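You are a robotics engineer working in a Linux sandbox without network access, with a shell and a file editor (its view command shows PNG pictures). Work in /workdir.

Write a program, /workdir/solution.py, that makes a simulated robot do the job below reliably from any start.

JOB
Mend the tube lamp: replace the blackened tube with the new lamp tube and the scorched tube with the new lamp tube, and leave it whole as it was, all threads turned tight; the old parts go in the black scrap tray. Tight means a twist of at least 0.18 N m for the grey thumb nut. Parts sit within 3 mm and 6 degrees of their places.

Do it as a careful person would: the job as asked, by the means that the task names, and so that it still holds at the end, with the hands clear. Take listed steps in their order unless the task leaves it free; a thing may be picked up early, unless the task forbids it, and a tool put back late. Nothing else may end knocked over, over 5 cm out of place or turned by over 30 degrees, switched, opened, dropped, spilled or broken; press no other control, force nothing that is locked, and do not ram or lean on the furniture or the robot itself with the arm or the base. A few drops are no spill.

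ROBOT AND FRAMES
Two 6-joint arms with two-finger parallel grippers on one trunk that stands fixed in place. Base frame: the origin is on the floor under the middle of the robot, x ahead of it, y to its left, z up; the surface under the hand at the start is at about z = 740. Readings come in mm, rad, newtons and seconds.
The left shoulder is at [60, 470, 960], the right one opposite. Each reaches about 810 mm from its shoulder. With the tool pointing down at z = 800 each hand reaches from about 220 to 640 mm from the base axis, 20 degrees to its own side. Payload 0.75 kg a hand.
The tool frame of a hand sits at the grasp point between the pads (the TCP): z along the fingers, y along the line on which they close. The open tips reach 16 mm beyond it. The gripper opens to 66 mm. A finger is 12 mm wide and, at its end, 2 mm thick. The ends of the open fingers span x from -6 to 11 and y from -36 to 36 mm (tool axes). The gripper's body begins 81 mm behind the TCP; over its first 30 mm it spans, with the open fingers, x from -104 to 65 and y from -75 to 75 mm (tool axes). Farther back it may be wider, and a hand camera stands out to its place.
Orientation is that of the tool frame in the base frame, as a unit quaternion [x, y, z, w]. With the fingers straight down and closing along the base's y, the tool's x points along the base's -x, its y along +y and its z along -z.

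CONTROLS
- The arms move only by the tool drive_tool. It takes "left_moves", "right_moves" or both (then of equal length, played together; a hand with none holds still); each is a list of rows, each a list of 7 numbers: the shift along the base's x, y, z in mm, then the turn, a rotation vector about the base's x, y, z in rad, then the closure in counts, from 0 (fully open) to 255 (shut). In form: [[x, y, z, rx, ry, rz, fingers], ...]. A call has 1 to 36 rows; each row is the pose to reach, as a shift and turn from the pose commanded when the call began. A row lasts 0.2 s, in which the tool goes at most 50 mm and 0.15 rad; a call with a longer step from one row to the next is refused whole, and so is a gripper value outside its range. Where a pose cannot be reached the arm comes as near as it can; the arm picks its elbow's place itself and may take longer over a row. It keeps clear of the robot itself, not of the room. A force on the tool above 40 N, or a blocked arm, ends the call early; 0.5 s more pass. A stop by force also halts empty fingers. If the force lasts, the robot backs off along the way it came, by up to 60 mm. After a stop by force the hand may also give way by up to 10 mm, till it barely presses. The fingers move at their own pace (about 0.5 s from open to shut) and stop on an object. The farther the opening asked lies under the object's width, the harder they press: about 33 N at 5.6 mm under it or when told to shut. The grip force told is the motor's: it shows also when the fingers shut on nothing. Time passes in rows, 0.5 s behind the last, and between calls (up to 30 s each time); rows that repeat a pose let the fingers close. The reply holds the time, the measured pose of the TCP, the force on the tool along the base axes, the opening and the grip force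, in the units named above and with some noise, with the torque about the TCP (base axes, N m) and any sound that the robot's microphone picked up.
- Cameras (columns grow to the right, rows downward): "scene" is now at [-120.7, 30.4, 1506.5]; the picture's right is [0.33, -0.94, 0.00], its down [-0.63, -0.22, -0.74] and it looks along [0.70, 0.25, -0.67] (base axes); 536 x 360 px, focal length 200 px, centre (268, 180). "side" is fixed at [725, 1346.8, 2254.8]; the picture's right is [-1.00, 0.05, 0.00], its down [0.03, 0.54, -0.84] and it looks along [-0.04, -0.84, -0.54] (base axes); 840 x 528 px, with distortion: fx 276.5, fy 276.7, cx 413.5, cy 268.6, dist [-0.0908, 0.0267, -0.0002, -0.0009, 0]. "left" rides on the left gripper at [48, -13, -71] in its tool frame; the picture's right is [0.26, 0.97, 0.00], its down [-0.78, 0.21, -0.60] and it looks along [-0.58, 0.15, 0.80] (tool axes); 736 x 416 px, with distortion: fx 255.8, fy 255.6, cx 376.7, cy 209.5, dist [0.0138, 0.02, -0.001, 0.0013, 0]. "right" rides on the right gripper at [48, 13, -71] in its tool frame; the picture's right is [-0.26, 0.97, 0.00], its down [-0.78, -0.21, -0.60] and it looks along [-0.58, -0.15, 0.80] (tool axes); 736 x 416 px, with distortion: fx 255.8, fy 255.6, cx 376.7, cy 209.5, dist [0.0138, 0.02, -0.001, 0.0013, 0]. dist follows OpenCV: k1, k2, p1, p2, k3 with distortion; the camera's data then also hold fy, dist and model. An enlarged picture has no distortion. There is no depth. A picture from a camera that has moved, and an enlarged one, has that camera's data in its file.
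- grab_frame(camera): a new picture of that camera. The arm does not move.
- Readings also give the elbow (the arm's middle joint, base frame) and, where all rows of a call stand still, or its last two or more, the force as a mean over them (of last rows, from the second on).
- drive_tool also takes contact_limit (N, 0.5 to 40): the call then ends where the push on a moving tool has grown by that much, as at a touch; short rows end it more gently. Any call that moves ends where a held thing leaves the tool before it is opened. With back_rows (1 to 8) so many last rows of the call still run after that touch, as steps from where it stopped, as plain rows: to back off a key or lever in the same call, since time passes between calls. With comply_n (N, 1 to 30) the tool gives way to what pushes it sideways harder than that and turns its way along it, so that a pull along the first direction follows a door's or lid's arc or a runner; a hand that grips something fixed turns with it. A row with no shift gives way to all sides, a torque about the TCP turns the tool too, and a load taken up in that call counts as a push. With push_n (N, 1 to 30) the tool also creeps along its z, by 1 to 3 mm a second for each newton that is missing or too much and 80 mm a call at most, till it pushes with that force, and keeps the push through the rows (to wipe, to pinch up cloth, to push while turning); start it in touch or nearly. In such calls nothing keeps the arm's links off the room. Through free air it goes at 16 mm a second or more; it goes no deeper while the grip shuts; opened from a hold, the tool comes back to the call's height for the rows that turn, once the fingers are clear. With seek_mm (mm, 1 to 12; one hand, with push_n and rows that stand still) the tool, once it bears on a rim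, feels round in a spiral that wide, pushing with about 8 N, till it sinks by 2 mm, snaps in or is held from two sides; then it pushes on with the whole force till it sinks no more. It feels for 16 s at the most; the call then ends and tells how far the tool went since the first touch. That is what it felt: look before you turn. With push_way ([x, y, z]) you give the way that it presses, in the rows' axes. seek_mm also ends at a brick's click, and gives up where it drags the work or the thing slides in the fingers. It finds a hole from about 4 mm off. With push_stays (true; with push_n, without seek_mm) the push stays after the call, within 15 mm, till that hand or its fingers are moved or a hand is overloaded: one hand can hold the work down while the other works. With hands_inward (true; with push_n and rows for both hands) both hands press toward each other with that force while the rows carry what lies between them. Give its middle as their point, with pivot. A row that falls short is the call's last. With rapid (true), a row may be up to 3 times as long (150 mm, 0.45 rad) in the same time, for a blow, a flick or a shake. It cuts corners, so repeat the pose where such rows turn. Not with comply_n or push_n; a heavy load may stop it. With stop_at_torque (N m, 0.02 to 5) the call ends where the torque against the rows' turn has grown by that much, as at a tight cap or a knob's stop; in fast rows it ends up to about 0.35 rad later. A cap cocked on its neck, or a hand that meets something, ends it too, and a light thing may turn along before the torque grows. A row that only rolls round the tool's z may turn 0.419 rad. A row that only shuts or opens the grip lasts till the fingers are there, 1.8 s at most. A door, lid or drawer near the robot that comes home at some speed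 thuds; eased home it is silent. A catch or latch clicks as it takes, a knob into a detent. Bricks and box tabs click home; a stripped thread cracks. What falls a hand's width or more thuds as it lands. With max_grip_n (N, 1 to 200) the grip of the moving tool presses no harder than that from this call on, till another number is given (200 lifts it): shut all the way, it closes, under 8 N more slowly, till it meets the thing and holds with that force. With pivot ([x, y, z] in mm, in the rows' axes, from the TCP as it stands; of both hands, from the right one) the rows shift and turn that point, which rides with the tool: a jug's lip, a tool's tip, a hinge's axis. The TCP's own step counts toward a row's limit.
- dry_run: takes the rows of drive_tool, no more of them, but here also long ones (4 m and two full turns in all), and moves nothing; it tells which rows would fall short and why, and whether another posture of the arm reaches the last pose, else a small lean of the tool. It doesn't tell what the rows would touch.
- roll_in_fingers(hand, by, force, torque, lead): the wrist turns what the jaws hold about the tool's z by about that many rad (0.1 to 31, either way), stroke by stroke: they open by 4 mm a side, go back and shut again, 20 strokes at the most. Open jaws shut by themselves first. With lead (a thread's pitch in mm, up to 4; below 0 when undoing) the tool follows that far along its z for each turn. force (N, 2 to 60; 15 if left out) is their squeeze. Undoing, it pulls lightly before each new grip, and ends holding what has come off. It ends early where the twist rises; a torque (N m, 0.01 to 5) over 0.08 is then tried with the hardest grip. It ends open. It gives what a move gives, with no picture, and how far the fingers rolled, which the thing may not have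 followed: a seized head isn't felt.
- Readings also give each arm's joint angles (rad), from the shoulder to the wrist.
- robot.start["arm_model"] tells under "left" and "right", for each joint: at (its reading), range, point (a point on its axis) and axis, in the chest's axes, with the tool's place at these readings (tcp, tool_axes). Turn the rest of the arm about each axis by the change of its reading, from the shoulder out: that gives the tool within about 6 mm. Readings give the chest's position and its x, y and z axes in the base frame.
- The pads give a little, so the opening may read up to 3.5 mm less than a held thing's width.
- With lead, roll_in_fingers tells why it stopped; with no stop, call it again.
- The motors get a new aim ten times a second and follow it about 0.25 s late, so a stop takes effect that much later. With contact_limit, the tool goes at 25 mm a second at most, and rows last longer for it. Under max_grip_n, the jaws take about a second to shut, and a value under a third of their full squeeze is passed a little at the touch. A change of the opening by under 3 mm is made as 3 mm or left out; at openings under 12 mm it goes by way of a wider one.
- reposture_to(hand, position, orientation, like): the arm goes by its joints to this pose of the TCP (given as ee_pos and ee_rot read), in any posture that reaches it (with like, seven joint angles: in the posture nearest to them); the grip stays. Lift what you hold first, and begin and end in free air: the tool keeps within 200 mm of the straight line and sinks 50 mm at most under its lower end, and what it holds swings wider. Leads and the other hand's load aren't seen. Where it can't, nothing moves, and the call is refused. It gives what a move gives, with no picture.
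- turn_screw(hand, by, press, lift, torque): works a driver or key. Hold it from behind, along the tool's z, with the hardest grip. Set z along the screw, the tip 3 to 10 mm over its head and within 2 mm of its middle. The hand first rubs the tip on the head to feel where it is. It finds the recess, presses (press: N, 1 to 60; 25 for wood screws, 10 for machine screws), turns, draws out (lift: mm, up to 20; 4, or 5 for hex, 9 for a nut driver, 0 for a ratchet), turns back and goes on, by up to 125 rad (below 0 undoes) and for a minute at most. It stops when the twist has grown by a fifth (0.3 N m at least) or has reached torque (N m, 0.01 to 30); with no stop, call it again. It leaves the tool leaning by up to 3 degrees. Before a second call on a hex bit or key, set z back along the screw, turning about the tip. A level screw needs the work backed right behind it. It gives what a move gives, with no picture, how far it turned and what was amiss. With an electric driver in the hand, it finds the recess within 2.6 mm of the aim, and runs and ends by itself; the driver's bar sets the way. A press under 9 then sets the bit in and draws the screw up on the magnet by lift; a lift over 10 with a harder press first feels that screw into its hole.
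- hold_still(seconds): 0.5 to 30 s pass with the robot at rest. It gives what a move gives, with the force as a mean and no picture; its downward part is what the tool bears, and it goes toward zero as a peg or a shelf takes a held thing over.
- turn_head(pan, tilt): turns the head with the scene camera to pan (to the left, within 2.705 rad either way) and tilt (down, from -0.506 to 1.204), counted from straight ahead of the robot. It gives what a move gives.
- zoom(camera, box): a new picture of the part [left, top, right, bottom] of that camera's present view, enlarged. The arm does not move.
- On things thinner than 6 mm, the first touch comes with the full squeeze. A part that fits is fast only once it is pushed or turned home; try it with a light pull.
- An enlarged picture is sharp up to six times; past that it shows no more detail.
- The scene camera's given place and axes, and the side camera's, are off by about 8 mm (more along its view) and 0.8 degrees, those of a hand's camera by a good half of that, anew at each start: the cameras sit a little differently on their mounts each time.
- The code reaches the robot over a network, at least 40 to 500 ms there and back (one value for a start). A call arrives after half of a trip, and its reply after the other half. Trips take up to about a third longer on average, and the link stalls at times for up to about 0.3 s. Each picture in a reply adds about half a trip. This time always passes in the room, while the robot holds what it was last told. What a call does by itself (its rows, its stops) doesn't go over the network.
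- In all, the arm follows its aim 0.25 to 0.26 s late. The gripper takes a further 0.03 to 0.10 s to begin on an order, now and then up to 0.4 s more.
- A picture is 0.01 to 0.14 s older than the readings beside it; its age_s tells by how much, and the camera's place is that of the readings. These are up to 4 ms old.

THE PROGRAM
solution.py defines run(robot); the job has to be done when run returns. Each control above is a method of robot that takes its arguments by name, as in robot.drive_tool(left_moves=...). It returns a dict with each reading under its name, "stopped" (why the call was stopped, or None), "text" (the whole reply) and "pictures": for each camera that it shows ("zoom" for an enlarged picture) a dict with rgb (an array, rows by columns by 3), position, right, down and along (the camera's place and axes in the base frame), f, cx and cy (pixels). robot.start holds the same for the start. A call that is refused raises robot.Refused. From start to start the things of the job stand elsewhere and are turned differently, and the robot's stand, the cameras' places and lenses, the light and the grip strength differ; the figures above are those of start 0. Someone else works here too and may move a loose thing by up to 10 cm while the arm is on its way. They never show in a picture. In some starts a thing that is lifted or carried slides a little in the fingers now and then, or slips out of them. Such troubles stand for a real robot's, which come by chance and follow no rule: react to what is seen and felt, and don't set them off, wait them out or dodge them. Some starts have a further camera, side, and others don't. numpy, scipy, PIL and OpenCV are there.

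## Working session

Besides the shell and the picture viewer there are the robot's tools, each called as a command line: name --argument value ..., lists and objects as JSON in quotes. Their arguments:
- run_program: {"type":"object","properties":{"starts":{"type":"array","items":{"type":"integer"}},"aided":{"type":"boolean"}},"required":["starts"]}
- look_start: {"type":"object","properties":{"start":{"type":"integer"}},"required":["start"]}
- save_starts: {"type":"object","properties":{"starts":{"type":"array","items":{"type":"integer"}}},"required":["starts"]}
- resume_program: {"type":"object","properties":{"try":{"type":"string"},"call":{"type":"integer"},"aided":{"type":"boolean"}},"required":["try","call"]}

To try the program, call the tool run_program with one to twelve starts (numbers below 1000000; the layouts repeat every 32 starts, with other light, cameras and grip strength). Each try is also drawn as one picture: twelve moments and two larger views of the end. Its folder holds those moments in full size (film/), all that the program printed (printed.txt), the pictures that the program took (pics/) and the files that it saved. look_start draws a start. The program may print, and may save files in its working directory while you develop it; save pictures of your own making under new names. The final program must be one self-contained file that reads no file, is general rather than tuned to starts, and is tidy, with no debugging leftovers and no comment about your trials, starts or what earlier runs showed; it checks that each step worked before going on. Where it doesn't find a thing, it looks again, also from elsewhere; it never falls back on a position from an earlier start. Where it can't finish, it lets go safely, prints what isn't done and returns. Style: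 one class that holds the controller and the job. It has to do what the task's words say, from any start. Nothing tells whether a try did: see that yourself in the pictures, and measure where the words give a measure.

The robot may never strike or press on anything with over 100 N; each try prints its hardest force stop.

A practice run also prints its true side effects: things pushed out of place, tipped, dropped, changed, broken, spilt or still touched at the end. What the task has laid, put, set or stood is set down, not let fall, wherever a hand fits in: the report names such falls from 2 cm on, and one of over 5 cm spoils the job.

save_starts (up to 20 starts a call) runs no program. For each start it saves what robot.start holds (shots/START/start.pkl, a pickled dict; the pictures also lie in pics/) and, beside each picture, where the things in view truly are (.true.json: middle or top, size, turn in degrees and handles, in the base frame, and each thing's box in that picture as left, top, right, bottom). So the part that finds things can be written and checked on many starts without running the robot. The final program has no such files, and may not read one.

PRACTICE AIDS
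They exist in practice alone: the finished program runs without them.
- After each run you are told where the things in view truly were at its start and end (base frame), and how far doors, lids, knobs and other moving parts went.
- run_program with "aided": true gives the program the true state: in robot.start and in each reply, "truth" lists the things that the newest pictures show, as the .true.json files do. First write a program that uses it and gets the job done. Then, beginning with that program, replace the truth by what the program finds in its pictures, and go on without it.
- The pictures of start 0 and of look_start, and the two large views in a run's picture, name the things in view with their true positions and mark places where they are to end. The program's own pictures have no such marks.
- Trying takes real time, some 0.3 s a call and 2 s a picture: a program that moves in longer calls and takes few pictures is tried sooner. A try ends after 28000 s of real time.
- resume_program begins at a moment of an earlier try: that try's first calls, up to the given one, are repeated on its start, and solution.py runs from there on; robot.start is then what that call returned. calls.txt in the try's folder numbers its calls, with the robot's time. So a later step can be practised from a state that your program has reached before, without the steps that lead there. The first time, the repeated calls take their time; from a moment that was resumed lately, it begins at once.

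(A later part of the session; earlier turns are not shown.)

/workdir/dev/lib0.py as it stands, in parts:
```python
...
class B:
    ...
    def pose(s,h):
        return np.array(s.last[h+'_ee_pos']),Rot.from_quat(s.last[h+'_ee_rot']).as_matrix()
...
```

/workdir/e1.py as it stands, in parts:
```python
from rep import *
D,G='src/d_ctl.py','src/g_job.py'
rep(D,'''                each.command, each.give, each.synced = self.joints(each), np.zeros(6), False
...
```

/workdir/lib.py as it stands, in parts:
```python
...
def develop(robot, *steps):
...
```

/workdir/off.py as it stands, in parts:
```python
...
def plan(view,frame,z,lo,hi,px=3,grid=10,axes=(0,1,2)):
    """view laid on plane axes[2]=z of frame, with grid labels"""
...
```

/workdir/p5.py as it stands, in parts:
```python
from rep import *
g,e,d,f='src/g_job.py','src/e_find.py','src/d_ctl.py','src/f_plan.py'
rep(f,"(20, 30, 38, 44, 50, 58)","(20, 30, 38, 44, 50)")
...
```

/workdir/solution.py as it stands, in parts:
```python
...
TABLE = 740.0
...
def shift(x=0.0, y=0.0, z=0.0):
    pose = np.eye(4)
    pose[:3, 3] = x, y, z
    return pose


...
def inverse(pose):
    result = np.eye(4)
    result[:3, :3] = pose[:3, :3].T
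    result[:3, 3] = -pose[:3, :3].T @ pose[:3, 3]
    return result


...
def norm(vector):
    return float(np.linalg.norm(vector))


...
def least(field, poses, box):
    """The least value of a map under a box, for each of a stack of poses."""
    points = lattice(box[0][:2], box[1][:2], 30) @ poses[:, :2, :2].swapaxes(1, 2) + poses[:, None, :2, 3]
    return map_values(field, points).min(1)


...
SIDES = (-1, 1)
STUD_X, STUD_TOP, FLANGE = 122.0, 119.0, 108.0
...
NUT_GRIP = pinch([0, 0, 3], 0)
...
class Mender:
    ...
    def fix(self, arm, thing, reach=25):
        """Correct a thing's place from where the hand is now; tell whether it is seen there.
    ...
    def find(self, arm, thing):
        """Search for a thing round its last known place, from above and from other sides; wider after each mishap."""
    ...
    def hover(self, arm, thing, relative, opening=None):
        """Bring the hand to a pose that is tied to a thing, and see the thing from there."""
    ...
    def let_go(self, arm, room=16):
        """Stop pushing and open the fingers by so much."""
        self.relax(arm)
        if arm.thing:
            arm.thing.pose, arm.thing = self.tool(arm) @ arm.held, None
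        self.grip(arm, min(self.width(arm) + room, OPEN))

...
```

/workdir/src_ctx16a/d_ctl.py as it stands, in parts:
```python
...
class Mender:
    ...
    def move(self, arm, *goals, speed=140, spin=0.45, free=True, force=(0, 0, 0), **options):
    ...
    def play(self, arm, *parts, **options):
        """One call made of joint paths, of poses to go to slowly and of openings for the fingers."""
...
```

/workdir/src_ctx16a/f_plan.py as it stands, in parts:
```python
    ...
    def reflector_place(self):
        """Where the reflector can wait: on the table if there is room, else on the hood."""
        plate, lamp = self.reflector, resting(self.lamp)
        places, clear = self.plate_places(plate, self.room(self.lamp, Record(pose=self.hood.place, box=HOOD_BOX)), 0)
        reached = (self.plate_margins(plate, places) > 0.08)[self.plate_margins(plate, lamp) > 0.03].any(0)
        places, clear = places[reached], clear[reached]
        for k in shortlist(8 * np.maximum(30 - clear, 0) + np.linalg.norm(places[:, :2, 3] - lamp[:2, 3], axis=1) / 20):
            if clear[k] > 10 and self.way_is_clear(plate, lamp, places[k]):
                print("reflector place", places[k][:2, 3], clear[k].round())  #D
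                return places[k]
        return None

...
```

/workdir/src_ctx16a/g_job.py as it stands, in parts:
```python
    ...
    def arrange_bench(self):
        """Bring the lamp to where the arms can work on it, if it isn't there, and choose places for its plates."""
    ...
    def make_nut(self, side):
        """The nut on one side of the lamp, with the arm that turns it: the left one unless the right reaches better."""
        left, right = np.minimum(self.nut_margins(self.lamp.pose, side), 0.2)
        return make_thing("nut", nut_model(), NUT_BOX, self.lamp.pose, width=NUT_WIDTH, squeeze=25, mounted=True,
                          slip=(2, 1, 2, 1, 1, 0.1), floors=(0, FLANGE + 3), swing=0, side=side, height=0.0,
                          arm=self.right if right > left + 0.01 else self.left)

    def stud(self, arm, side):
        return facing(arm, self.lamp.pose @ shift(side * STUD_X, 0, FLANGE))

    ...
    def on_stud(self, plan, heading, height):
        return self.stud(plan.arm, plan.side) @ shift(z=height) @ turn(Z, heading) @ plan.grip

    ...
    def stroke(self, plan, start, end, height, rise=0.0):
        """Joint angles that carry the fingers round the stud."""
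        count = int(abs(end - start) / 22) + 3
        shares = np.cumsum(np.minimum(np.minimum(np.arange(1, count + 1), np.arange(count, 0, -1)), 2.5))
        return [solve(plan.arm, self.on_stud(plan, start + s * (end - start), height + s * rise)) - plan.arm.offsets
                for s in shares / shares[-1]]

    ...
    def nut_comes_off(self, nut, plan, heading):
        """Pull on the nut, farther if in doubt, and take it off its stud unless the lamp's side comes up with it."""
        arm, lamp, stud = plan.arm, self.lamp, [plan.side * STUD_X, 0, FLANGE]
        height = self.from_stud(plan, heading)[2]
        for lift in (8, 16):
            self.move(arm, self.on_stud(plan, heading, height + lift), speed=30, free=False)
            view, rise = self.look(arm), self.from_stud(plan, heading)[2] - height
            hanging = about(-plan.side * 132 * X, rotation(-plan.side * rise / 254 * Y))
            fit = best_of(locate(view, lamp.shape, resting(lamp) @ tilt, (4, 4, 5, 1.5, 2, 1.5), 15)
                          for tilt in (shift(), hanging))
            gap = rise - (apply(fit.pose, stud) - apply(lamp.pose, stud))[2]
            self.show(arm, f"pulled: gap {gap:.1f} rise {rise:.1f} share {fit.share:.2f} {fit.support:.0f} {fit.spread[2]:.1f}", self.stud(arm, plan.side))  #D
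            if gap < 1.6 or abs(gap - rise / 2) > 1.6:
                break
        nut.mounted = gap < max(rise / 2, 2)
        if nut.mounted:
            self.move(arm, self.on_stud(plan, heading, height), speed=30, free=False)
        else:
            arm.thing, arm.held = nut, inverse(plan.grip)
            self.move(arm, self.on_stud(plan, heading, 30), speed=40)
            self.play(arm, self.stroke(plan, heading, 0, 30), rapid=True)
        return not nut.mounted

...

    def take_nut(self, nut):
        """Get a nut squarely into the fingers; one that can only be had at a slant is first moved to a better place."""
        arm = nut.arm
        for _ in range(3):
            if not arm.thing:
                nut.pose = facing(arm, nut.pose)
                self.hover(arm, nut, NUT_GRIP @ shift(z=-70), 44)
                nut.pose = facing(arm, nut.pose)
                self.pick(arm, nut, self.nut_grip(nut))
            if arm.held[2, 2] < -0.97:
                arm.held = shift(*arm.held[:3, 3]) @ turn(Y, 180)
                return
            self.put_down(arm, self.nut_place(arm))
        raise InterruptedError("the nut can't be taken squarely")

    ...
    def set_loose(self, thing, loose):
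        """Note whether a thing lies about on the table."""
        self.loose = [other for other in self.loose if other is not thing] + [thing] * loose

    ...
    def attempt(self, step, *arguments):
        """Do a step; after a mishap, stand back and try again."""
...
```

View /workdir/v/a.png

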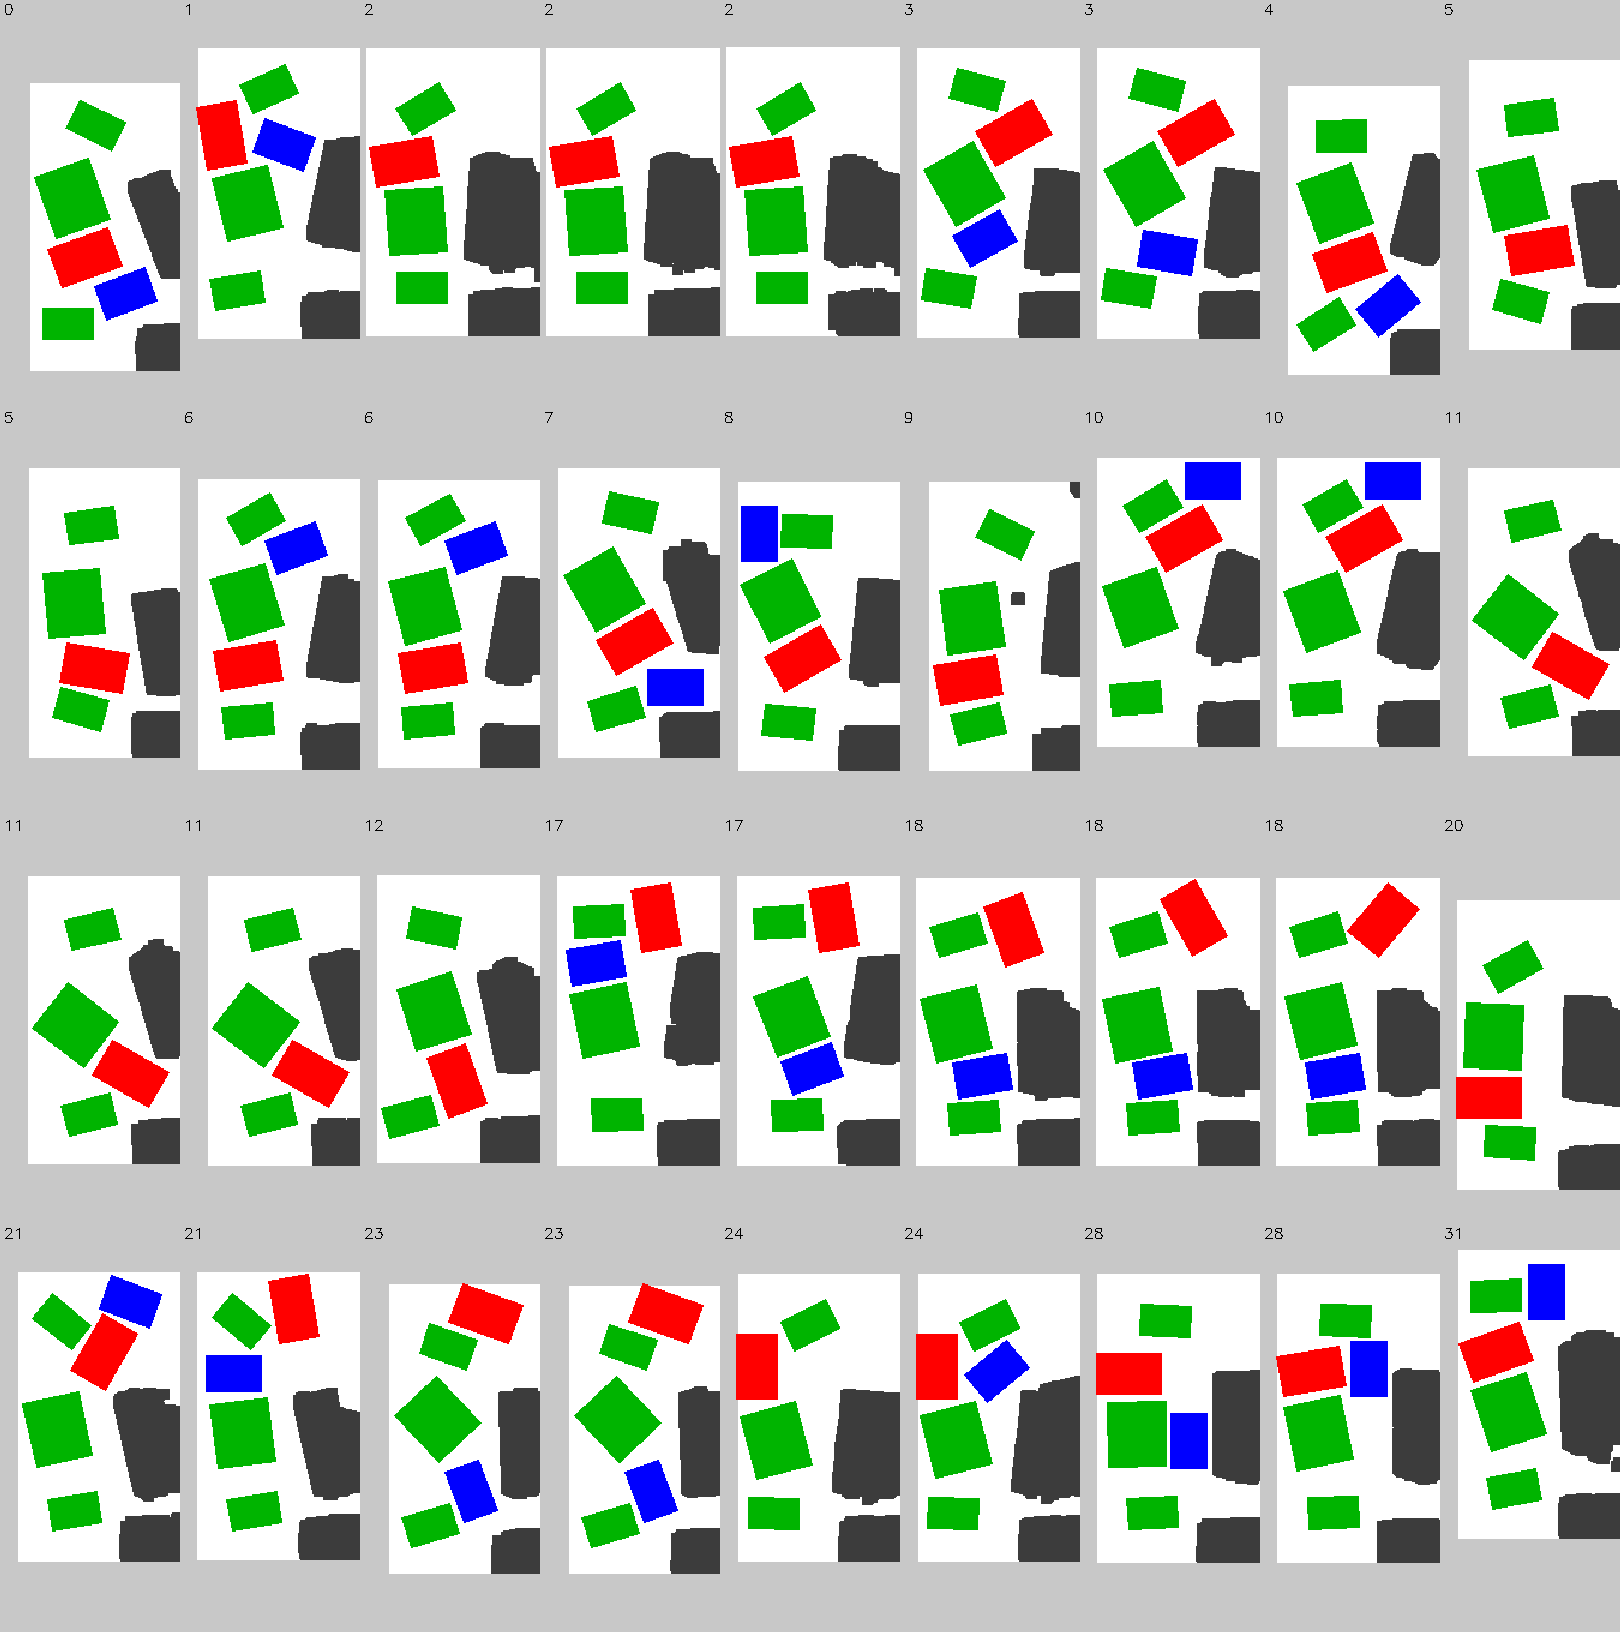

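```bash
cd /workdir && cat rep.py | head -20; python3 - <<'EOF'
def rep(f,a,b):
    s=open(f).read(); assert s.count(a)==1,(a,s.count(a)); open(f,'w').write(s.replace(a,b))
g='src/g_job.py'
rep(g,'''        """Pull on the nut, farther if in doubt, and take it off its stud unless the lamp's side comes up with it."""''',
'''        """Pull on the nut, and take it off its stud unless the lamp's side comes up with it.

        It counts as free only once a second, higher pull has shown so too."""''')
rep(g,'for lift in (8, 16):','for lift in (8, 22):')
rep(g,'if gap < 1.6 or abs(gap - rise / 2) > 1.6:','if gap < max(rise / 2 - 1.6, 1.6):')
rep(g,'''    def take_nut(self, nut):''','''    def check_loose(self, nut):
        """Raise InterruptedError if a nut that is to be picked up sits on its stud, whose thread may hold it."""
        if nut.pose[2, 3] > TABLE + FLANGE / 2:
            if not self.fix(nut.arm, self.lamp):
                self.find(nut.arm, self.lamp)
            if norm((nut.pose - self.stud(nut.arm, nut.side))[:2, 3]) < 7:
                nut.mounted, nut.height = True, 5
                self.set_loose(nut, False)
                raise InterruptedError("the nut is on its stud")

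    def take_nut(self, nut):''')
rep(g,'''                self.hover(arm, nut, NUT_GRIP @ shift(z=-70), 44)
''','''                self.hover(arm, nut, NUT_GRIP @ shift(z=-70), 44)
                self.check_loose(nut)
''')
f='src/f_plan.py'
rep(f,'''        """Where the reflector can wait: on the table if there is room, else on the hood."""''',
'''        """Where the reflector can wait: on the table, well off the clutter, which may overhang; else on the hood."""''')
rep(f,'''        places, clear = places[reached], clear[reached]
''','''        usable = reached & (least(self.from_clutter, places, plate.box) > 34)
        places, clear = places[usable], clear[usable]
''')
EOF
grep -n "def shortlist" -A6 src/*.py; grep -n "def least" -A8 src/*.py; grep -n "def between_pads" -A10 src/*.py
cat > dev/x91.py <<'EOF'
def stage(m):
    m.attempt(m.survey); m.arrange_bench()
    m.nuts = [m.make_nut(side) for side in SIDES]
    plain = m.nut_comes_off
    def once(nut, plan, heading):
        m.nut_comes_off = plain
        print('FORCED false verdict')
        nut.mounted = False
        plan.arm.thing, plan.arm.held = nut, inverse(plan.grip)
        m.let_go(plan.arm, 20)
        nut.pose = shift(z=25) @ nut.pose
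        raise InterruptedError('forced slip')
    m.attempt(m.remove_nut, m.nuts[0])
    m.nut_comes_off = once
    m.attempt(m.remove_nut, m.nuts[1])
def run(robot):
    develop(robot, stage)
EOF
./mk.sh dev/x91.py && sed -i 's|if gap < max(rise / 2 - 1.6, 1.6):|if False:|' solution.py && grep -c "if False:" solution.py
```

```text
def rep(f,a,b,n=1):
    s=open(f).read(); assert s.count(a)>=1,('missing',a[:60]); assert n==0 or s.count(a)==n,('count',s.count(a),a[:60]); open(f,'w').write(s.replace(a,b))
def meth(f,name,new):
    """replace def name (method or function) by new text"""
    import re
    s=open(f).read(); m=re.search(r'^( *)def '+name+r'\(',s,re.M); assert m,name
    ind=len(m.group(1)); e=re.search(r'\n+(?= {0,%d}\S)|\Z'%ind,s[m.end():]); 
    open(f,'w').write(s[:m.start()]+new.strip('\n')+s[m.end()+e.start():]+('' if e.group(0) else '\n'))
src/a_geo.py:119:def shortlist(costs):
src/a_geo.py-120-    """Some indices by rising cost, close together among the cheapest and ever farther apart."""
src/a_geo.py-121-    return np.argsort(costs)[np.unique(np.geomspace(1, len(costs), 30).astype(int)) - 1] if len(costs) else []
src/a_geo.py-122-
src/a_geo.py-123-
src/a_geo.py-124-def bell(offsets, width):
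src/a_geo.py-125-    return np.exp(-0.5 * (offsets ** 2).sum(-1) / width ** 2)
src/a_geo.py:255:def least(field, poses, box):
src/a_geo.py-256-    """The least value of a map under a box, for each of a stack of poses."""
src/a_geo.py-257-    points = lattice(box[0][:2], box[1][:2], 30) @ poses[:, :2, :2].swapaxes(1, 2) + poses[:, None, :2, 3]
src/a_geo.py-258-    return map_values(field, points).min(1)
src/a_geo.py-259-
src/a_geo.py-260-
src/a_geo.py-261-def arrange(points, yaws):
src/a_geo.py-262-    """A stack of level poses: each of the points with each of the yaws."""
src/a_geo.py-263-    poses = np.repeat([turn(Z, yaw) for yaw in yaws], len(points), 0)
src/a_geo.py:106:def between_pads(held):
src/a_geo.py-107-    """A thing's pose in the tool frame once the fingers have centred and squared it."""
src/a_geo.py-108-    k = abs(held[1, :3]).argmax()
src/a_geo.py-109-    held = about(PAD, rotation(np.cross(held[:3, k], Y * np.sign(held[1, k])))) @ held
src/a_geo.py-110-    return shift(y=-held[1, 3]) @ held
src/a_geo.py-111-
src/a_geo.py-112-
src/a_geo.py-113-def lattice(low, high, pitch):
src/a_geo.py-114-    """Points that fill a box."""
src/a_geo.py-115-    ticks = (np.linspace(a, b, int((b - a) / pitch) + 2) for a, b in zip(low, high))
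src/a_geo.py-116-    return np.stack(np.meshgrid(*ticks), -1).reshape(-1, len(low))
1
```

run_program --starts '[363,356,331,343,348,325,338,359]' --aided true

```text
start 363: the program ran to its end; ended at 472 s after 246 calls; force stops 0; side effects: none; picture: runs/064_start363/film.png
truly, at the start (base frame, mm): tube lamp middle [465.0, 119.0, 799.0], turned -142.0 degrees; lamp hood middle [444.0, 145.0, 851.0], turned -142.0 degrees; lamp tube middle [525.0, 524.0, 762.0], turned -104.0 degrees; lamp tube middle [510.0, 468.0, 762.0], turned -104.0 degrees; lamp tube middle [399.0, 82.0, 806.0], turned -142.0 degrees; grey thumb nut middle [541.0, 220.0, 855.0], turned -142.0 degrees; grey thumb nut middle [348.0, 70.0, 855.0], turned -142.0 degrees; black scrap tray top [532.0, -279.0, 744.0], turned -103.0 degrees; black scrap tray middle [532.0, -279.0, 755.0], turned -103.0 degrees
truly, at the end (base frame, mm): tube lamp middle [458.0, 126.0, 799.0], turned -143.0 degrees; lamp hood middle [438.0, 152.0, 851.0], turned -143.0 degrees; lamp tube middle [525.0, 524.0, 762.0], turned -104.0 degrees; lamp tube middle [510.0, 468.0, 762.0], turned -104.0 degrees; grey thumb nut middle [523.0, 621.0, 747.0], turned -99.0 degrees; grey thumb nut middle [405.0, 632.0, 747.0], turned -64.0 degrees; black scrap tray top [532.0, -279.0, 744.0], turned -103.0 degrees; blue tube tray middle [521.0, 495.0, 752.0], turned -104.0 degrees

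start 356: the program ran to its end; ended at 486 s after 256 calls; force stops 0; side effects: none; picture: runs/064_start356/film.png
truly, at the start (base frame, mm): tube lamp middle [420.0, 34.0, 799.0], turned -89.0 degrees; lamp hood middle [387.0, 33.0, 851.0], turned -89.0 degrees; lamp tube middle [443.0, 624.0, 762.0], turned -122.0 degrees; lamp tube middle [412.0, 575.0, 762.0], turned -122.0 degrees; grey thumb nut middle [384.0, 155.0, 855.0], turned -89.0 degrees; grey thumb nut middle [389.0, -89.0, 855.0], turned -89.0 degrees; black scrap tray top [484.0, -189.0, 744.0], turned -91.0 degrees; black scrap tray middle [484.0, -189.0, 755.0], turned -91.0 degrees
truly, at the end (base frame, mm): tube lamp middle [455.0, 87.0, 799.0], turned -109.0 degrees; lamp hood middle [424.0, 98.0, 851.0], turned -109.0 degrees; lamp tube middle [443.0, 624.0, 762.0], turned -122.0 degrees; lamp tube middle [412.0, 575.0, 762.0], turned -122.0 degrees; grey thumb nut middle [567.0, 476.0, 747.0], turned -96.0 degrees; grey thumb nut middle [321.0, -191.0, 747.0], turned -137.0 degrees; black scrap tray top [484.0, -189.0, 744.0], turned -91.0 degrees; blue tube tray middle [431.0, 598.0, 752.0], turned -122.0 degrees

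start 331: the program ran to its end; ended at 478 s after 248 calls; force stops 0; side effects: none; picture: runs/064_start331/film.png
truly, at the start (base frame, mm): tube lamp middle [465.0, 119.0, 799.0], turned -142.0 degrees; lamp reflector middle [444.0, 145.0, 819.0], turned -142.0 degrees; lamp hood middle [444.0, 145.0, 851.0], turned -142.0 degrees; lamp tube middle [524.0, 524.0, 762.0], turned -104.0 degrees; lamp tube middle [510.0, 468.0, 762.0], turned -104.0 degrees; grey thumb nut middle [540.0, 220.0, 855.0], turned -142.0 degrees; grey thumb nut middle [348.0, 70.0, 855.0], turned -142.0 degrees; black scrap tray top [532.0, -279.0, 744.0], turned -103.0 degrees; black scrap tray middle [532.0, -279.0, 755.0], turned -103.0 degrees
truly, at the end (base frame, mm): tube lamp middle [461.0, 122.0, 799.0], turned -142.0 degrees; lamp hood middle [441.0, 148.0, 851.0], turned -142.0 degrees; lamp tube middle [524.0, 524.0, 762.0], turned -104.0 degrees; lamp tube middle [510.0, 468.0, 762.0], turned -104.0 degrees; grey thumb nut middle [521.0, 631.0, 747.0], turned -90.0 degrees; grey thumb nut middle [402.0, 642.0, 747.0], turned -72.0 degrees; black scrap tray top [532.0, -279.0, 744.0], turned -103.0 degrees; blue tube tray middle [521.0, 495.0, 752.0], turned -104.0 degrees
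truly, parts that move: pink mailer left inner wall turns from 90 (shut) to 0 (open) degrees: 0 at the start, 0 to 0 on the way, 0 at the end

start 343: the program ran to its end; ended at 617 s after 262 calls; force stops 0; side effects: none; picture: runs/064_start343/film.png
truly, at the start (base frame, mm): tube lamp middle [474.0, 180.0, 799.0], turned -137.0 degrees; lamp hood middle [451.0, 204.0, 851.0], turned -137.0 degrees; lamp tube middle [447.0, 528.0, 762.0], turned -107.0 degrees; lamp tube middle [430.0, 473.0, 762.0], turned -107.0 degrees; grey thumb nut middle [541.0, 287.0, 855.0], turned -137.0 degrees; grey thumb nut middle [362.0, 121.0, 855.0], turned -137.0 degrees; black scrap tray top [508.0, -243.0, 744.0], turned -71.0 degrees; black scrap tray middle [508.0, -243.0, 755.0], turned -71.0 degrees; blue tube tray middle [442.0, 499.0, 752.0], turned -107.0 degrees
truly, at the end (base frame, mm): tube lamp middle [468.0, 60.0, 799.0], turned -134.0 degrees; lamp hood middle [444.0, 82.0, 851.0], turned -134.0 degrees; lamp tube middle [447.0, 528.0, 762.0], turned -107.0 degrees; lamp tube middle [430.0, 473.0, 762.0], turned -107.0 degrees; grey thumb nut middle [431.0, 368.0, 747.0], turned -119.0 degrees; grey thumb nut middle [503.0, 617.0, 747.0], turned -82.0 degrees; black scrap tray top [508.0, -243.0, 744.0], turned -71.0 degrees; blue tube tray middle [442.0, 499.0, 752.0], turned -107.0 degrees
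truly, parts that move: pink mailer left inner wall turns from 90 (shut) to 0 (open) degrees: 0 at the start, 0 to 0 on the way, 0 at the end

start 348: the program ran to its end; ended at 551 s after 273 calls; force stops 0; side effects: none; picture: runs/064_start348/film.png
truly, at the start (base frame, mm): tube lamp middle [458.0, 104.0, 799.0], turned -36.0 degrees; lamp hood middle [438.0, 77.0, 851.0], turned -36.0 degrees; lamp tube middle [458.0, 473.0, 762.0], turned -93.0 degrees; lamp tube middle [454.0, 415.0, 762.0], turned -93.0 degrees; grey thumb nut middle [339.0, 149.0, 855.0], turned -36.0 degrees; grey thumb nut middle [537.0, 6.0, 855.0], turned -36.0 degrees; black scrap tray top [500.0, -356.0, 744.0], turned -89.0 degrees; blue tube tray middle [460.0, 444.0, 752.0], turned -93.0 degrees
truly, at the end (base frame, mm): tube lamp middle [380.0, 127.0, 799.0], turned -92.0 degrees; lamp hood middle [347.0, 129.0, 851.0], turned -92.0 degrees; lamp tube middle [458.0, 473.0, 762.0], turned -93.0 degrees; lamp tube middle [454.0, 415.0, 762.0], turned -93.0 degrees; grey thumb nut middle [461.0, 574.0, 747.0], turned -38.0 degrees; grey thumb nut middle [394.0, 605.0, 747.0], turned -20.0 degrees; black scrap tray top [500.0, -356.0, 744.0], turned -89.0 degrees; blue tube tray middle [460.0, 444.0, 752.0], turned -93.0 degrees; black scrap tray middle [500.0, -356.0, 755.0], turned -89.0 degrees

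start 325: the program ran to its end; ended at 503 s after 253 calls; force stops 0; side effects: none; picture: runs/064_start325/film.png
truly, at the start (base frame, mm): tube lamp middle [446.0, 111.0, 799.0], turned -72.0 degrees; lamp hood middle [414.0, 101.0, 851.0], turned -72.0 degrees; lamp tube middle [471.0, 532.0, 762.0], turned -74.0 degrees; lamp tube middle [486.0, 476.0, 762.0], turned -74.0 degrees; grey thumb nut middle [376.0, 217.0, 855.0], turned -72.0 degrees; grey thumb nut middle [453.0, -15.0, 855.0], turned -72.0 degrees; black scrap tray top [527.0, -261.0, 744.0], turned -98.0 degrees; black scrap tray middle [527.0, -261.0, 755.0], turned -98.0 degrees
truly, at the end (base frame, mm): tube lamp middle [440.0, 56.0, 799.0], turned -99.0 degrees; lamp hood middle [408.0, 61.0, 851.0], turned -99.0 degrees; lamp tube middle [471.0, 532.0, 762.0], turned -74.0 degrees; lamp tube middle [486.0, 476.0, 762.0], turned -74.0 degrees; grey thumb nut middle [432.0, 622.0, 747.0], turned -49.0 degrees; grey thumb nut middle [350.0, -236.0, 747.0], turned -107.0 degrees; black scrap tray top [527.0, -261.0, 744.0], turned -98.0 degrees; blue tube tray middle [482.0, 505.0, 752.0], turned -74.0 degrees
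truly, parts that move: pink mailer left inner wall turns from 90 (shut) to 0 (open) degrees: 0 at the start, 0 to 0 on the way, 0 at the end

start 338: the program ran to its end; ended at 593 s after 319 calls; force stops 1, the hardest at 40 N; side effects: none; picture: runs/064_start338/film.png
truly, at the start (base frame, mm): tube lamp middle [439.0, 211.0, 799.0], turned -106.0 degrees; lamp hood middle [407.0, 220.0, 851.0], turned -106.0 degrees; lamp tube middle [458.0, 531.0, 762.0], turned -94.0 degrees; lamp tube middle [454.0, 473.0, 762.0], turned -94.0 degrees; grey thumb nut middle [441.0, 338.0, 855.0], turned -106.0 degrees; grey thumb nut middle [374.0, 103.0, 855.0], turned -106.0 degrees; black scrap tray top [393.0, -259.0, 744.0], turned -107.0 degrees; blue tube tray middle [459.0, 502.0, 752.0], turned -94.0 degrees; black scrap tray middle [393.0, -259.0, 755.0], turned -107.0 degrees; tube lamp leaflet middle [733.0, 184.0, 873.0], turned -91.0 degrees
truly, at the end (base frame, mm): tube lamp middle [382.0, 263.0, 799.0], turned -137.0 degrees; lamp hood middle [359.0, 287.0, 851.0], turned -137.0 degrees; lamp tube middle [458.0, 531.0, 762.0], turned -94.0 degrees; lamp tube middle [454.0, 473.0, 762.0], turned -94.0 degrees; grey thumb nut middle [427.0, 630.0, 747.0], turned -45.0 degrees; grey thumb nut middle [507.0, 630.0, 747.0], turned -25.0 degrees; black scrap tray top [393.0, -259.0, 744.0], turned -107.0 degrees; blue tube tray middle [459.0, 502.0, 752.0], turned -94.0 degrees; black scrap tray middle [393.0, -259.0, 755.0], turned -107.0 degrees
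truly, parts that move: pink mailer left inner wall turns from 90 (shut) to 0 (open) degrees: 0 at the start, 0 to 0 on the way, 0 at the end

start 359: the program ran to its end; ended at 484 s after 251 calls; force stops 0; side effects: none; picture: runs/064_start359/film.png
truly, at the start (base frame, mm): tube lamp middle [462.0, -77.0, 799.0], turned -89.0 degrees; lamp hood middle [429.0, -78.0, 851.0], turned -89.0 degrees; lamp tube middle [468.0, 530.0, 762.0], turned -107.0 degrees; lamp tube middle [451.0, 474.0, 762.0], turned -107.0 degrees; grey thumb nut middle [427.0, 44.0, 855.0], turned -89.0 degrees; grey thumb nut middle [432.0, -200.0, 855.0], turned -89.0 degrees; black scrap tray top [524.0, -326.0, 744.0], turned -76.0 degrees; black scrap tray middle [524.0, -326.0, 755.0], turned -76.0 degrees
truly, at the end (base frame, mm): tube lamp middle [401.0, 7.0, 799.0], turned -119.0 degrees; lamp hood middle [372.0, 22.0, 851.0], turned -119.0 degrees; lamp tube middle [468.0, 530.0, 762.0], turned -107.0 degrees; lamp tube middle [451.0, 474.0, 762.0], turned -107.0 degrees; grey thumb nut middle [472.0, 631.0, 747.0], turned -81.0 degrees; black scrap tray top [524.0, -326.0, 744.0], turned -76.0 degrees; blue tube tray middle [463.0, 501.0, 752.0], turned -107.0 degrees
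truly, parts that move: pink mailer left inner wall turns from 90 (shut) to 0 (open) degrees: 0 at the start, 0 to 0 on the way, 0 at the end
```

```bash
cd /workdir && cp final_v1.py solution.py; for f in runs/064_start*/out.txt; do echo "== $f $(grep 'reflector place' $f)"; grep "pulled: gap\|Trying\|FORCED\|stopped\|Error" $f | sed -e 's/ share \([0-9.]*\) \([0-9]*\) \([0-9.]*\) t=.*w=/ (\1 \2 \3) w=/' -e 's/ f=.*//' -e 's/pulled: //' | cut -c1-110 | tr '\n' ';' | fold -w 230; echo; done
```

```text
== runs/064_start325/out.txt 
[123] l gap -0.4 rise 0.9 (0.87 33 1.7) w=24.8;[125] l gap -0.2 rise 8.1 (0.94 34 1.7) w=24.8;[134] l gap 0.1 rise 1.5 (0.89 34 1.7) w=24.8;[136] l gap 0.1 rise 9.8 (0.89 34 1.6) w=24.8;[145] l gap 7.6 rise 7.5 (0.89 39 1.4) w=24.
8;[147] l gap 22.5 rise 22.4 (0.84 42 1.4) w=24.8;FORCED false verdict;Trying again: forced slip;Trying again: the nut is on its stud;[229] r gap 1.0 rise 4.7 (0.87 33 1.4) w=25.1;[231] r gap 0.7 rise 11.3 (0.89 34 1.4) w=25.1;[24
0] r gap 11.1 rise 10.7 (0.82 37 1.2) w=24.8;[242] r gap 24.0 rise 23.2 (0.88 44 1.2) w=24.8;
== runs/064_start331/out.txt 
[107] l gap -0.1 rise 2.8 (0.89 48 0.5) w=24.8;[109] l gap 0.8 rise 12.4 (0.83 49 0.4) w=25.2;[118] l gap -0.2 rise 3.1 (0.87 48 0.5) w=24.8;[120] l gap 0.5 rise 11.2 (0.82 49 0.4) w=25.2;[129] l gap 7.7 rise 7.6 (0.89 54 0.4) w=2
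4.8;[131] l gap 21.7 rise 21.4 (0.83 62 0.3) w=24.5;FORCED false verdict;Trying again: forced slip;Trying again: the nut is on its stud;[225] l gap 1.9 rise 2.2 (0.85 46 2.2) w=24.8;[227] l gap 2.2 rise 8.2 (0.82 45 1.9) w=24.8;[2
36] l gap 9.7 rise 8.6 (0.80 44 2.1) w=24.8;[238] l gap 23.7 rise 22.5 (0.78 47 2.3) w=24.8;
== runs/064_start338/out.txt reflector place [480. 330.] 15.0
[138] l gap -0.1 rise 1.2 (0.91 37 1.7) w=24.4;[140] l gap 0.4 rise 12.0 (0.87 38 1.6) w=24.8;[149] l gap 0.3 rise 2.2 (0.89 37 1.7) w=24.8;[151] l gap 0.8 rise 12.5 (0.88 40 1.5) w=24.8;[160] l gap 8.2 rise 8.1 (0.85 40 1.7) w=24
.8;[162] l gap 21.6 rise 21.8 (0.88 51 1.4) w=24.8;FORCED false verdict;Trying again: forced slip;    <242> stopped in row 8 (left hand): the force on the tool passed its limit at 40 N (the readings are from ;Trying again: the lef
t arm was stopped;    <246> heard: thud stopped in row 14 (left hand): the held thing left the tool; the commanded pose is now t;Trying again: the nut is on its stud;[294] l gap 0.2 rise 1.7 (0.83 45 1.9) w=24.4;[296] l gap 0.4 ri
se 13.7 (0.89 48 1.9) w=24.8;[305] l gap 8.7 rise 8.3 (0.78 43 2.0) w=24.8;[307] l gap 22.8 rise 22.5 (0.77 43 2.2) w=24.8;
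== runs/064_start343/out.txt reflector place [620. 380.] 28.0
[124] l gap -0.2 rise 2.4 (0.87 58 1.3) w=24.4;[126] l gap -0.1 rise 12.2 (0.86 57 0.6) w=24.8;[135] l gap 0.5 rise 4.3 (0.87 55 0.6) w=24.8;[137] l gap 0.7 rise 13.2 (0.90 60 0.6) w=24.8;[145] l gap 10.1 rise 10.6 (0.89 64 0.6) w
=24.8;[147] l gap 22.3 rise 22.9 (0.89 71 0.3) w=24.8;FORCED false verdict;Trying again: forced slip;Trying again: the nut is on its stud;[237] l gap -3.5 rise 0.3 (0.88 36 1.5) w=24.4;[239] l gap -1.8 rise 11.3 (0.85 34 1.4) w=24
.8;[248] l gap 9.2 rise 7.5 (0.79 33 1.7) w=24.8;[250] l gap 17.7 rise 22.5 (0.84 37 1.8) w=24.8;
== runs/064_start348/out.txt reflector place [ 580. -150.] 15.0
[123] l gap -0.1 rise 2.4 (0.86 37 1.2) w=25.0;[125] l gap 0.1 rise 12.7 (0.89 39 1.1) w=25.0;[134] l gap -0.2 rise 1.5 (0.91 39 1.2) w=25.0;[136] l gap -0.0 rise 13.7 (0.89 41 1.1) w=25.0;[145] l gap 7.7 rise 7.8 (0.92 45 1.2) w=
25.0;[147] l gap 21.4 rise 21.4 (0.91 51 1.2) w=25.0;FORCED false verdict;Trying again: forced slip;Trying again: the nut has gone from its place;Trying again: the nut is on its stud;[250] l gap -0.6 rise 2.2 (0.88 113 0.2) w=25.0
;[252] l gap -0.5 rise 10.5 (0.90 114 0.2) w=25.0;[260] l gap 7.4 rise 8.3 (0.92 120 0.2) w=25.0;[262] l gap 20.3 rise 21.6 (0.93 145 0.2) w=25.0;
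== runs/064_start356/out.txt 
[123] l gap -0.1 rise 2.7 (0.90 37 1.0) w=24.7;[125] l gap 0.1 rise 10.8 (0.86 37 1.0) w=24.7;[134] l gap -0.1 rise 3.9 (0.90 38 1.0) w=24.7;[136] l gap 0.0 rise 8.7 (0.88 36 1.0) w=24.7;[145] l gap 8.4 rise 8.5 (0.88 42 1.1) w=24
.8;[147] l gap 21.2 rise 21.5 (0.86 48 1.2) w=24.8;FORCED false verdict;Trying again: forced slip;Trying again: the nut is on its stud;[232] r gap 0.9 rise 6.0 (0.82 32 1.5) w=24.8;[234] r gap 1.5 rise 14.4 (0.84 32 1.5) w=24.8;[2
43] r gap 7.5 rise 7.1 (0.91 39 1.6) w=24.8;[245] r gap 24.6 rise 23.5 (0.90 47 1.6) w=24.8;
== runs/064_start359/out.txt reflector place [ 310. -280.] 20.0
[122] l gap 1.0 rise 1.5 (0.88 30 1.0) w=24.5;[124] l gap 1.2 rise 10.7 (0.91 32 0.9) w=24.5;[133] l gap 0.3 rise 3.3 (0.94 32 1.0) w=24.5;[135] l gap 0.5 rise 8.9 (0.91 32 1.0) w=24.5;[144] l gap 7.9 rise 7.2 (0.82 33 1.0) w=24.5
;[146] l gap 23.1 rise 22.8 (0.82 42 1.2) w=24.5;FORCED false verdict;Trying again: forced slip;Trying again: the nut is on its stud;[226] r gap 0.3 rise 1.7 (0.89 50 0.9) w=25.0;[228] r gap 0.5 rise 8.8 (0.93 51 0.8) w=25.0;[238]
 r gap 8.3 rise 8.1 (0.93 55 0.7) w=25.0;[240] r gap 21.8 rise 21.5 (0.92 60 0.7) w=25.0;
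== runs/064_start363/out.txt 
[104] l gap 0.2 rise 5.7 (0.90 44 1.4) w=25.0;[106] l gap 0.3 rise 9.3 (0.86 42 1.5) w=25.2;[116] l gap -0.2 rise 2.6 (0.90 45 1.4) w=25.0;[118] l gap 0.2 rise 10.5 (0.88 44 1.4) w=25.2;[127] l gap 9.1 rise 9.1 (0.88 43 1.7) w=25.
0;[129] l gap 22.7 rise 22.2 (0.86 51 0.4) w=25.0;FORCED false verdict;Trying again: forced slip;Trying again: the nut is on its stud;[223] l gap 0.9 rise 3.1 (0.88 46 2.2) w=25.0;[225] l gap 1.2 rise 8.0 (0.84 42 2.4) w=25.0;[234
] l gap 9.0 rise 8.1 (0.82 42 2.5) w=25.0;[236] l gap 22.7 rise 21.6 (0.80 41 2.7) w=25.0;
```

```bash
cd /workdir && grep -A32 "FORCED" runs/064_start338/out.txt | cut -c1-190; echo; for s in 348 325 343 363; do grep -A9 "FORCED" runs/064_start$s/out.txt | cut -c1-150 | grep -v "FORCED\|forced"; echo; done
```

```text
FORCED false verdict
Trying again: forced slip
  [224] l fix nut share 0.55 sup 23 sc 7 cov 0.56 sp 0.5 moved [-6.6 -0.5 -1.3] [0. 0. 0.]
  [227] l find nut share 0.80 sup 22 sc 13 cov 0.79 sp 0.9 moved [  0.7  -0.1 -23.3] [-0.1  0.2  0. ]
  [230] l fix nut share 0.83 sup 33 sc 20 cov 0.82 sp 0.5 moved [ 0.5 -0.7  0.8] [ 0.  -0.1 -0. ]
  [231] l fix lamp share 0.72 sup 71 sc 37 cov 0.19 sp 0.7 moved [0.2 8.2 1.3] [ 0.1  0.  -0.2]
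  [233] l fix nut share 0.84 sup 34 sc 21 cov 0.84 sp 0.5 moved [-1.   0.7  1. ] [0.1 0.  0. ]
  [235] l fix nut share 0.96 sup 46 sc 33 cov 0.96 sp 0.4 moved [ 0.4  0.1 -1.1] [-0.  0. -0.]
  [237] l fix nut share 0.91 sup 48 sc 33 cov 0.90 sp 0.3 moved [ 0.7 -0.3 -1.2] [-0.  0.  0.]
[238] l closed in t=450 p=[ 0.2 -0.5  0.2] F=[-3.   7.5  0.6] Tz=-0.02 w=42.9 f=0.0
[239] l grasped nut t=452 p=[ 1.8 -1.2 19. ] F=[-2.4  6.6  0.6] Tz=-0.04 w=24.4 f=22.6
      loose 24.2 0.87 tight 20.1 0.85
  [241] l held nut share 0.87 sup 35 sc 24 cov 0.58 sp 0.3 moved [-1.1 -0.  -0.3] [ 0.  -5.8  0. ]
nut place [500. 630.] 16.0 135.0
    <242> stopped in row 8 (left hand): the force on the tool passed its limit at 40 N (the readings are from after the stop); the commanded pose is now the measured one
Trying again: the left arm was stopped
    <246> heard: thud stopped in row 14 (left hand): the held thing left the tool; the commanded pose is now the measured one
  [261] l fix nut share 0.46 sup 16 sc 2 cov 0.40 sp 0.6 moved [ 1.1  4.  -2.2] [0. 0. 0.]
  [264] l find nut share 0.79 sup 15 sc 9 cov 0.78 sp 0.9 moved [  30.   -83.6 -126. ] [ 0.1  0.1 -0. ]
  [267] l fix nut share 0.75 sup 30 sc 16 cov 0.74 sp 0.6 moved [ 0.3 -0.1  0.2] [-0.1 -0.1  0. ]
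  [268] l fix lamp share 0.31 sup 72 sc -28 cov 0.18 sp 0.6 moved [  1.5 -18.5   1. ] [ 0.   0.  -0.7]
  [271] l find lamp share 0.77 sup 170 sc 89 cov 0.58 sp 0.3 moved [-160.9  -28.     2.1] [  0.1  -0.1 -32.6]
Trying again: the nut is on its stud
  [282] l fix lamp share 0.80 sup 108 sc 61 cov 0.30 sp 0.4 moved [-0.6  0.2 -1. ] [-0.1  0.3 -0. ]
  [284] l fix lamp share 0.79 sup 85 sc 46 cov 0.24 sp 0.5 moved [0.  0.4 0.2] [-0.2  0.1  0. ]
  [286] l fix lamp share 0.69 sup 65 sc 33 cov 0.18 sp 0.8 moved [-0.2  0.4 -0.7] [-0.  -0.2  0.2]
[287] l closed in t=534 p=[-0.9 -0.7 -0.3] F=[ 1.5 -1.2  1.6] Tz=-0.07 w=45.2 f=0.1
  [289] l refine lamp share 0.87 sup 48 sc 33 cov 0.13 sp 0.6 moved [ 0.2 -0.9 -0.2] [ 0.1 -0.1  0.2]
[292] l undone 5.93 t=544 p=[-1.3 -0.2 25. ] F=[ 4.1 -4.5 -3.6] Tz=-0.03 w=24.4 f=22.0
[294] l pulled: gap 0.2 rise 1.7 share 0.83 45 1.9 t=546 p=[-4.1  1.6 26.7] F=[  2.8  -2.1 -14. ] Tz=-0.02 w=24.4 f=22.2
[296] l pulled: gap 0.4 rise 13.7 share 0.89 48 1.9 t=548 p=[-4.9  3.3 38.8] F=[  4.6  -1.9 -16. ] Tz=0.05 w=24.8 f=22.6
  [300] l refine lamp share 0.90 sup 52 sc 34 cov 0.14 sp 0.6 moved [ 3.4 -2.3  0.4] [ 0.1 -0.  -0.5]
[303] l undone 6.86 t=563 p=[-1.9  0.3 25.3] F=[ 2.1 -0.9 -0.1] Tz=0.05 w=24.8 f=22.2

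  [211] l fix nut share 0.56 sup 22 sc 7 cov 0.56 sp 0.5 moved [-7.  -2.6 -4.1] [ 0.  -0.1  0. ]
  [212] l fix lamp share 0.89 sup 147 sc 95 cov 0.40 sp 0.4 moved [-0.3 -0.   0.3] [-0.1  0.1 -0.1]
  [214] l fix nut share 0.57 sup 22 sc 8 cov 0.58 sp 0.7 moved [-0.6  3.  -1.6] [-0.  0. -0.]
  [216] l fix nut share 0.51 sup 23 sc 4 cov 0.53 sp 0.6 moved [-0.6  2.5 -3.9] [ 0.  0. -0.]
Trying again: the nut has gone from its place
  [227] l fix nut share 0.65 sup 25 sc 11 cov 0.67 sp 0.6 moved [ 1.1 -2.6 -2.8] [-0. -0.  0.]
  [228] l fix lamp share 0.87 sup 143 sc 92 cov 0.39 sp 0.3 moved [0.2 0.  0.1] [-0.  -0.1 -0. ]
Trying again: the nut is on its stud

  [205] r fix nut share 0.56 sup 25 sc 8 cov 0.56 sp 0.4 moved [-7.1  3.2 -2. ] [ 0.  -0.1 -0. ]
  [206] r fix lamp share 0.93 sup 215 sc 151 cov 0.63 sp 0.2 moved [ 0.6 -0.5 -0.7] [-0.3 -0.2 -0.1]
Trying again: the nut is on its stud
  [217] r fix lamp share 0.96 sup 216 sc 150 cov 0.62 sp 0.2 moved [-0.1  0.3  0.1] [-0.1  0.  -0. ]
  [219] r fix lamp share 0.95 sup 192 sc 131 cov 0.54 sp 0.2 moved [-0.1  0.2 -0.2] [ 0.1 -0.1  0.1]
  [221] r fix lamp share 0.94 sup 185 sc 125 cov 0.52 sp 0.2 moved [-0.3  0.1  0.1] [ 0.1  0.  -0. ]
[223] r closed in t=446 p=[-0.6 -1.2 -1.4] F=[ 0.5  0.5 -4.6] Tz=-0.04 w=44.9 f=0.0
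  [225] r refine lamp share 0.88 sup 53 sc 35 cov 0.14 sp 0.6 moved [-0.2 -0.1  0.7] [ 0.2  0.2 -0. ]

  [208] l fix nut share 0.45 sup 20 sc 5 cov 0.45 sp 0.5 moved [-7.5  0.8 -0.6] [-0. -0.  0.]
  [211] l find nut share 0.87 sup 23 sc 14 cov 0.86 sp 1.2 moved [ -0.3   0.4 -25.1] [0.1 0.5 0. ]
  [214] l fix nut share 0.86 sup 37 sc 22 cov 0.85 sp 0.4 moved [ 0.1 -0.4 -0. ] [-0.2 -0.4  0. ]
  [215] l fix lamp share 0.94 sup 159 sc 102 cov 0.44 sp 0.2 moved [-0.6 -1.   0.8] [ 0.  -0.1 -0.5]
Trying again: the nut is on its stud
  [226] l fix lamp share 0.93 sup 165 sc 108 cov 0.46 sp 0.2 moved [-0.3 -0.2 -0.2] [-0.   0.   0.1]
  [228] l fix lamp share 0.86 sup 92 sc 59 cov 0.26 sp 0.5 moved [0.3 0.6 1.1] [ 0.2  0.2 -0. ]
  [230] l fix lamp share 0.85 sup 76 sc 47 cov 0.22 sp 0.7 moved [ 0.2  0.1 -1.6] [-0.1 -0.1  0. ]

  [192] l fix nut share 0.49 sup 21 sc 7 cov 0.49 sp 0.5 moved [-4.6 -1.3 -1.4] [ 0. -0. -0.]
  [195] l find nut share 0.83 sup 25 sc 16 cov 0.84 sp 0.6 moved [  3.9  -1.3 -27.4] [-0.4  0.2  0. ]
  [198] l fix nut share 0.77 sup 32 sc 18 cov 0.76 sp 0.5 moved [-0.5  0.4 -0.9] [ 0.3 -0.2 -0. ]
  [199] l fix lamp share 0.90 sup 131 sc 84 cov 0.37 sp 0.3 moved [-0.   1.9 -2.1] [-0.  -0.4 -0.8]
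Trying again: the nut is on its stud
  [209] l fix lamp share 0.92 sup 139 sc 90 cov 0.39 sp 0.3 moved [ 0.2 -0.3  0.1] [-0.1 -0.   0. ]
  [211] l fix lamp share 0.76 sup 93 sc 54 cov 0.26 sp 0.3 moved [-0.1  0.   0.2] [ 0.  -0.1 -0.3]
  [213] l fix lamp share 0.86 sup 94 sc 57 cov 0.26 sp 1.0 moved [ 0.2 -3.1  1.7] [-0.3  0.1  0.6]
```

```bash
cd /workdir && python3 - <<'EOF'
from rep import rep
g='src/g_job.py'
rep(g,'for lift in (8, 22):','for lift, least_gap in ((8, 2), (22, 11)):')
rep(g,'''            if gap < max(rise / 2 - 1.6, 1.6):
                break
        nut.mounted = gap < max(rise / 2, 2)
        if nut.mounted:
            self.move(arm, self.on_stud(plan, heading, height), speed=30, free=False)
        else:
            arm.thing, arm.held = nut, inverse(plan.grip)
            self.move(arm, self.on_stud(plan, heading, 30), speed=40)
            self.play(arm, self.stroke(plan, heading, 0, 30), rapid=True)
        return not nut.mounted
''','''            if gap < least_gap:
                nut.mounted = True
                self.move(arm, self.on_stud(plan, heading, height), speed=30, free=False)
                return False
        nut.mounted, arm.thing, arm.held = False, nut, inverse(plan.grip)
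        self.move(arm, self.on_stud(plan, heading, 30), speed=40)
        self.play(arm, self.stroke(plan, heading, 0, 30), rapid=True)
        return True
''')
rep(g,'nut.side))[:2, 3]) < 7:','nut.side))[:2, 3]) < 12:')
EOF
grep -n "def nut_comes_off" -A26 src/g_job.py | cut -c1-135; ./mk.sh dev/all.py; cp -r src src_ctx16b
```

```text
139:    def nut_comes_off(self, nut, plan, heading):
140-        """Pull on the nut, and take it off its stud unless the lamp's side comes up with it.
141-
142-        It counts as free only once a second, higher pull has shown so too."""
143-        arm, lamp, stud = plan.arm, self.lamp, [plan.side * STUD_X, 0, FLANGE]
144-        height = self.from_stud(plan, heading)[2]
145-        for lift, least_gap in ((8, 2), (22, 11)):
146-            self.move(arm, self.on_stud(plan, heading, height + lift), speed=30, free=False)
147-            view, rise = self.look(arm), self.from_stud(plan, heading)[2] - height
148-            hanging = about(-plan.side * 132 * X, rotation(-plan.side * rise / 254 * Y))
149-            fit = best_of(locate(view, lamp.shape, resting(lamp) @ tilt, (4, 4, 5, 1.5, 2, 1.5), 15)
150-                          for tilt in (shift(), hanging))
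151-            gap = rise - (apply(fit.pose, stud) - apply(lamp.pose, stud))[2]
152-            self.show(arm, f"pulled: gap {gap:.1f} rise {rise:.1f} share {fit.share:.2f} {fit.support:.0f} {fit.spread[2]:.1f}", se
153-            if gap < least_gap:
154-                nut.mounted = True
155-                self.move(arm, self.on_stud(plan, heading, height), speed=30, free=False)
156-                return False
157-        nut.mounted, arm.thing, arm.held = False, nut, inverse(plan.grip)
158-        self.move(arm, self.on_stud(plan, heading, 30), speed=40)
159-        self.play(arm, self.stroke(plan, heading, 0, 30), rapid=True)
160-        return True
161-
162-    def undo_nut(self, nut):
163-        """Turn a nut off its stud; it ends in the fingers."""
164-        plan = self.plan_strokes(nut)
165-        arm, lamp = plan.arm, self.lamp
```

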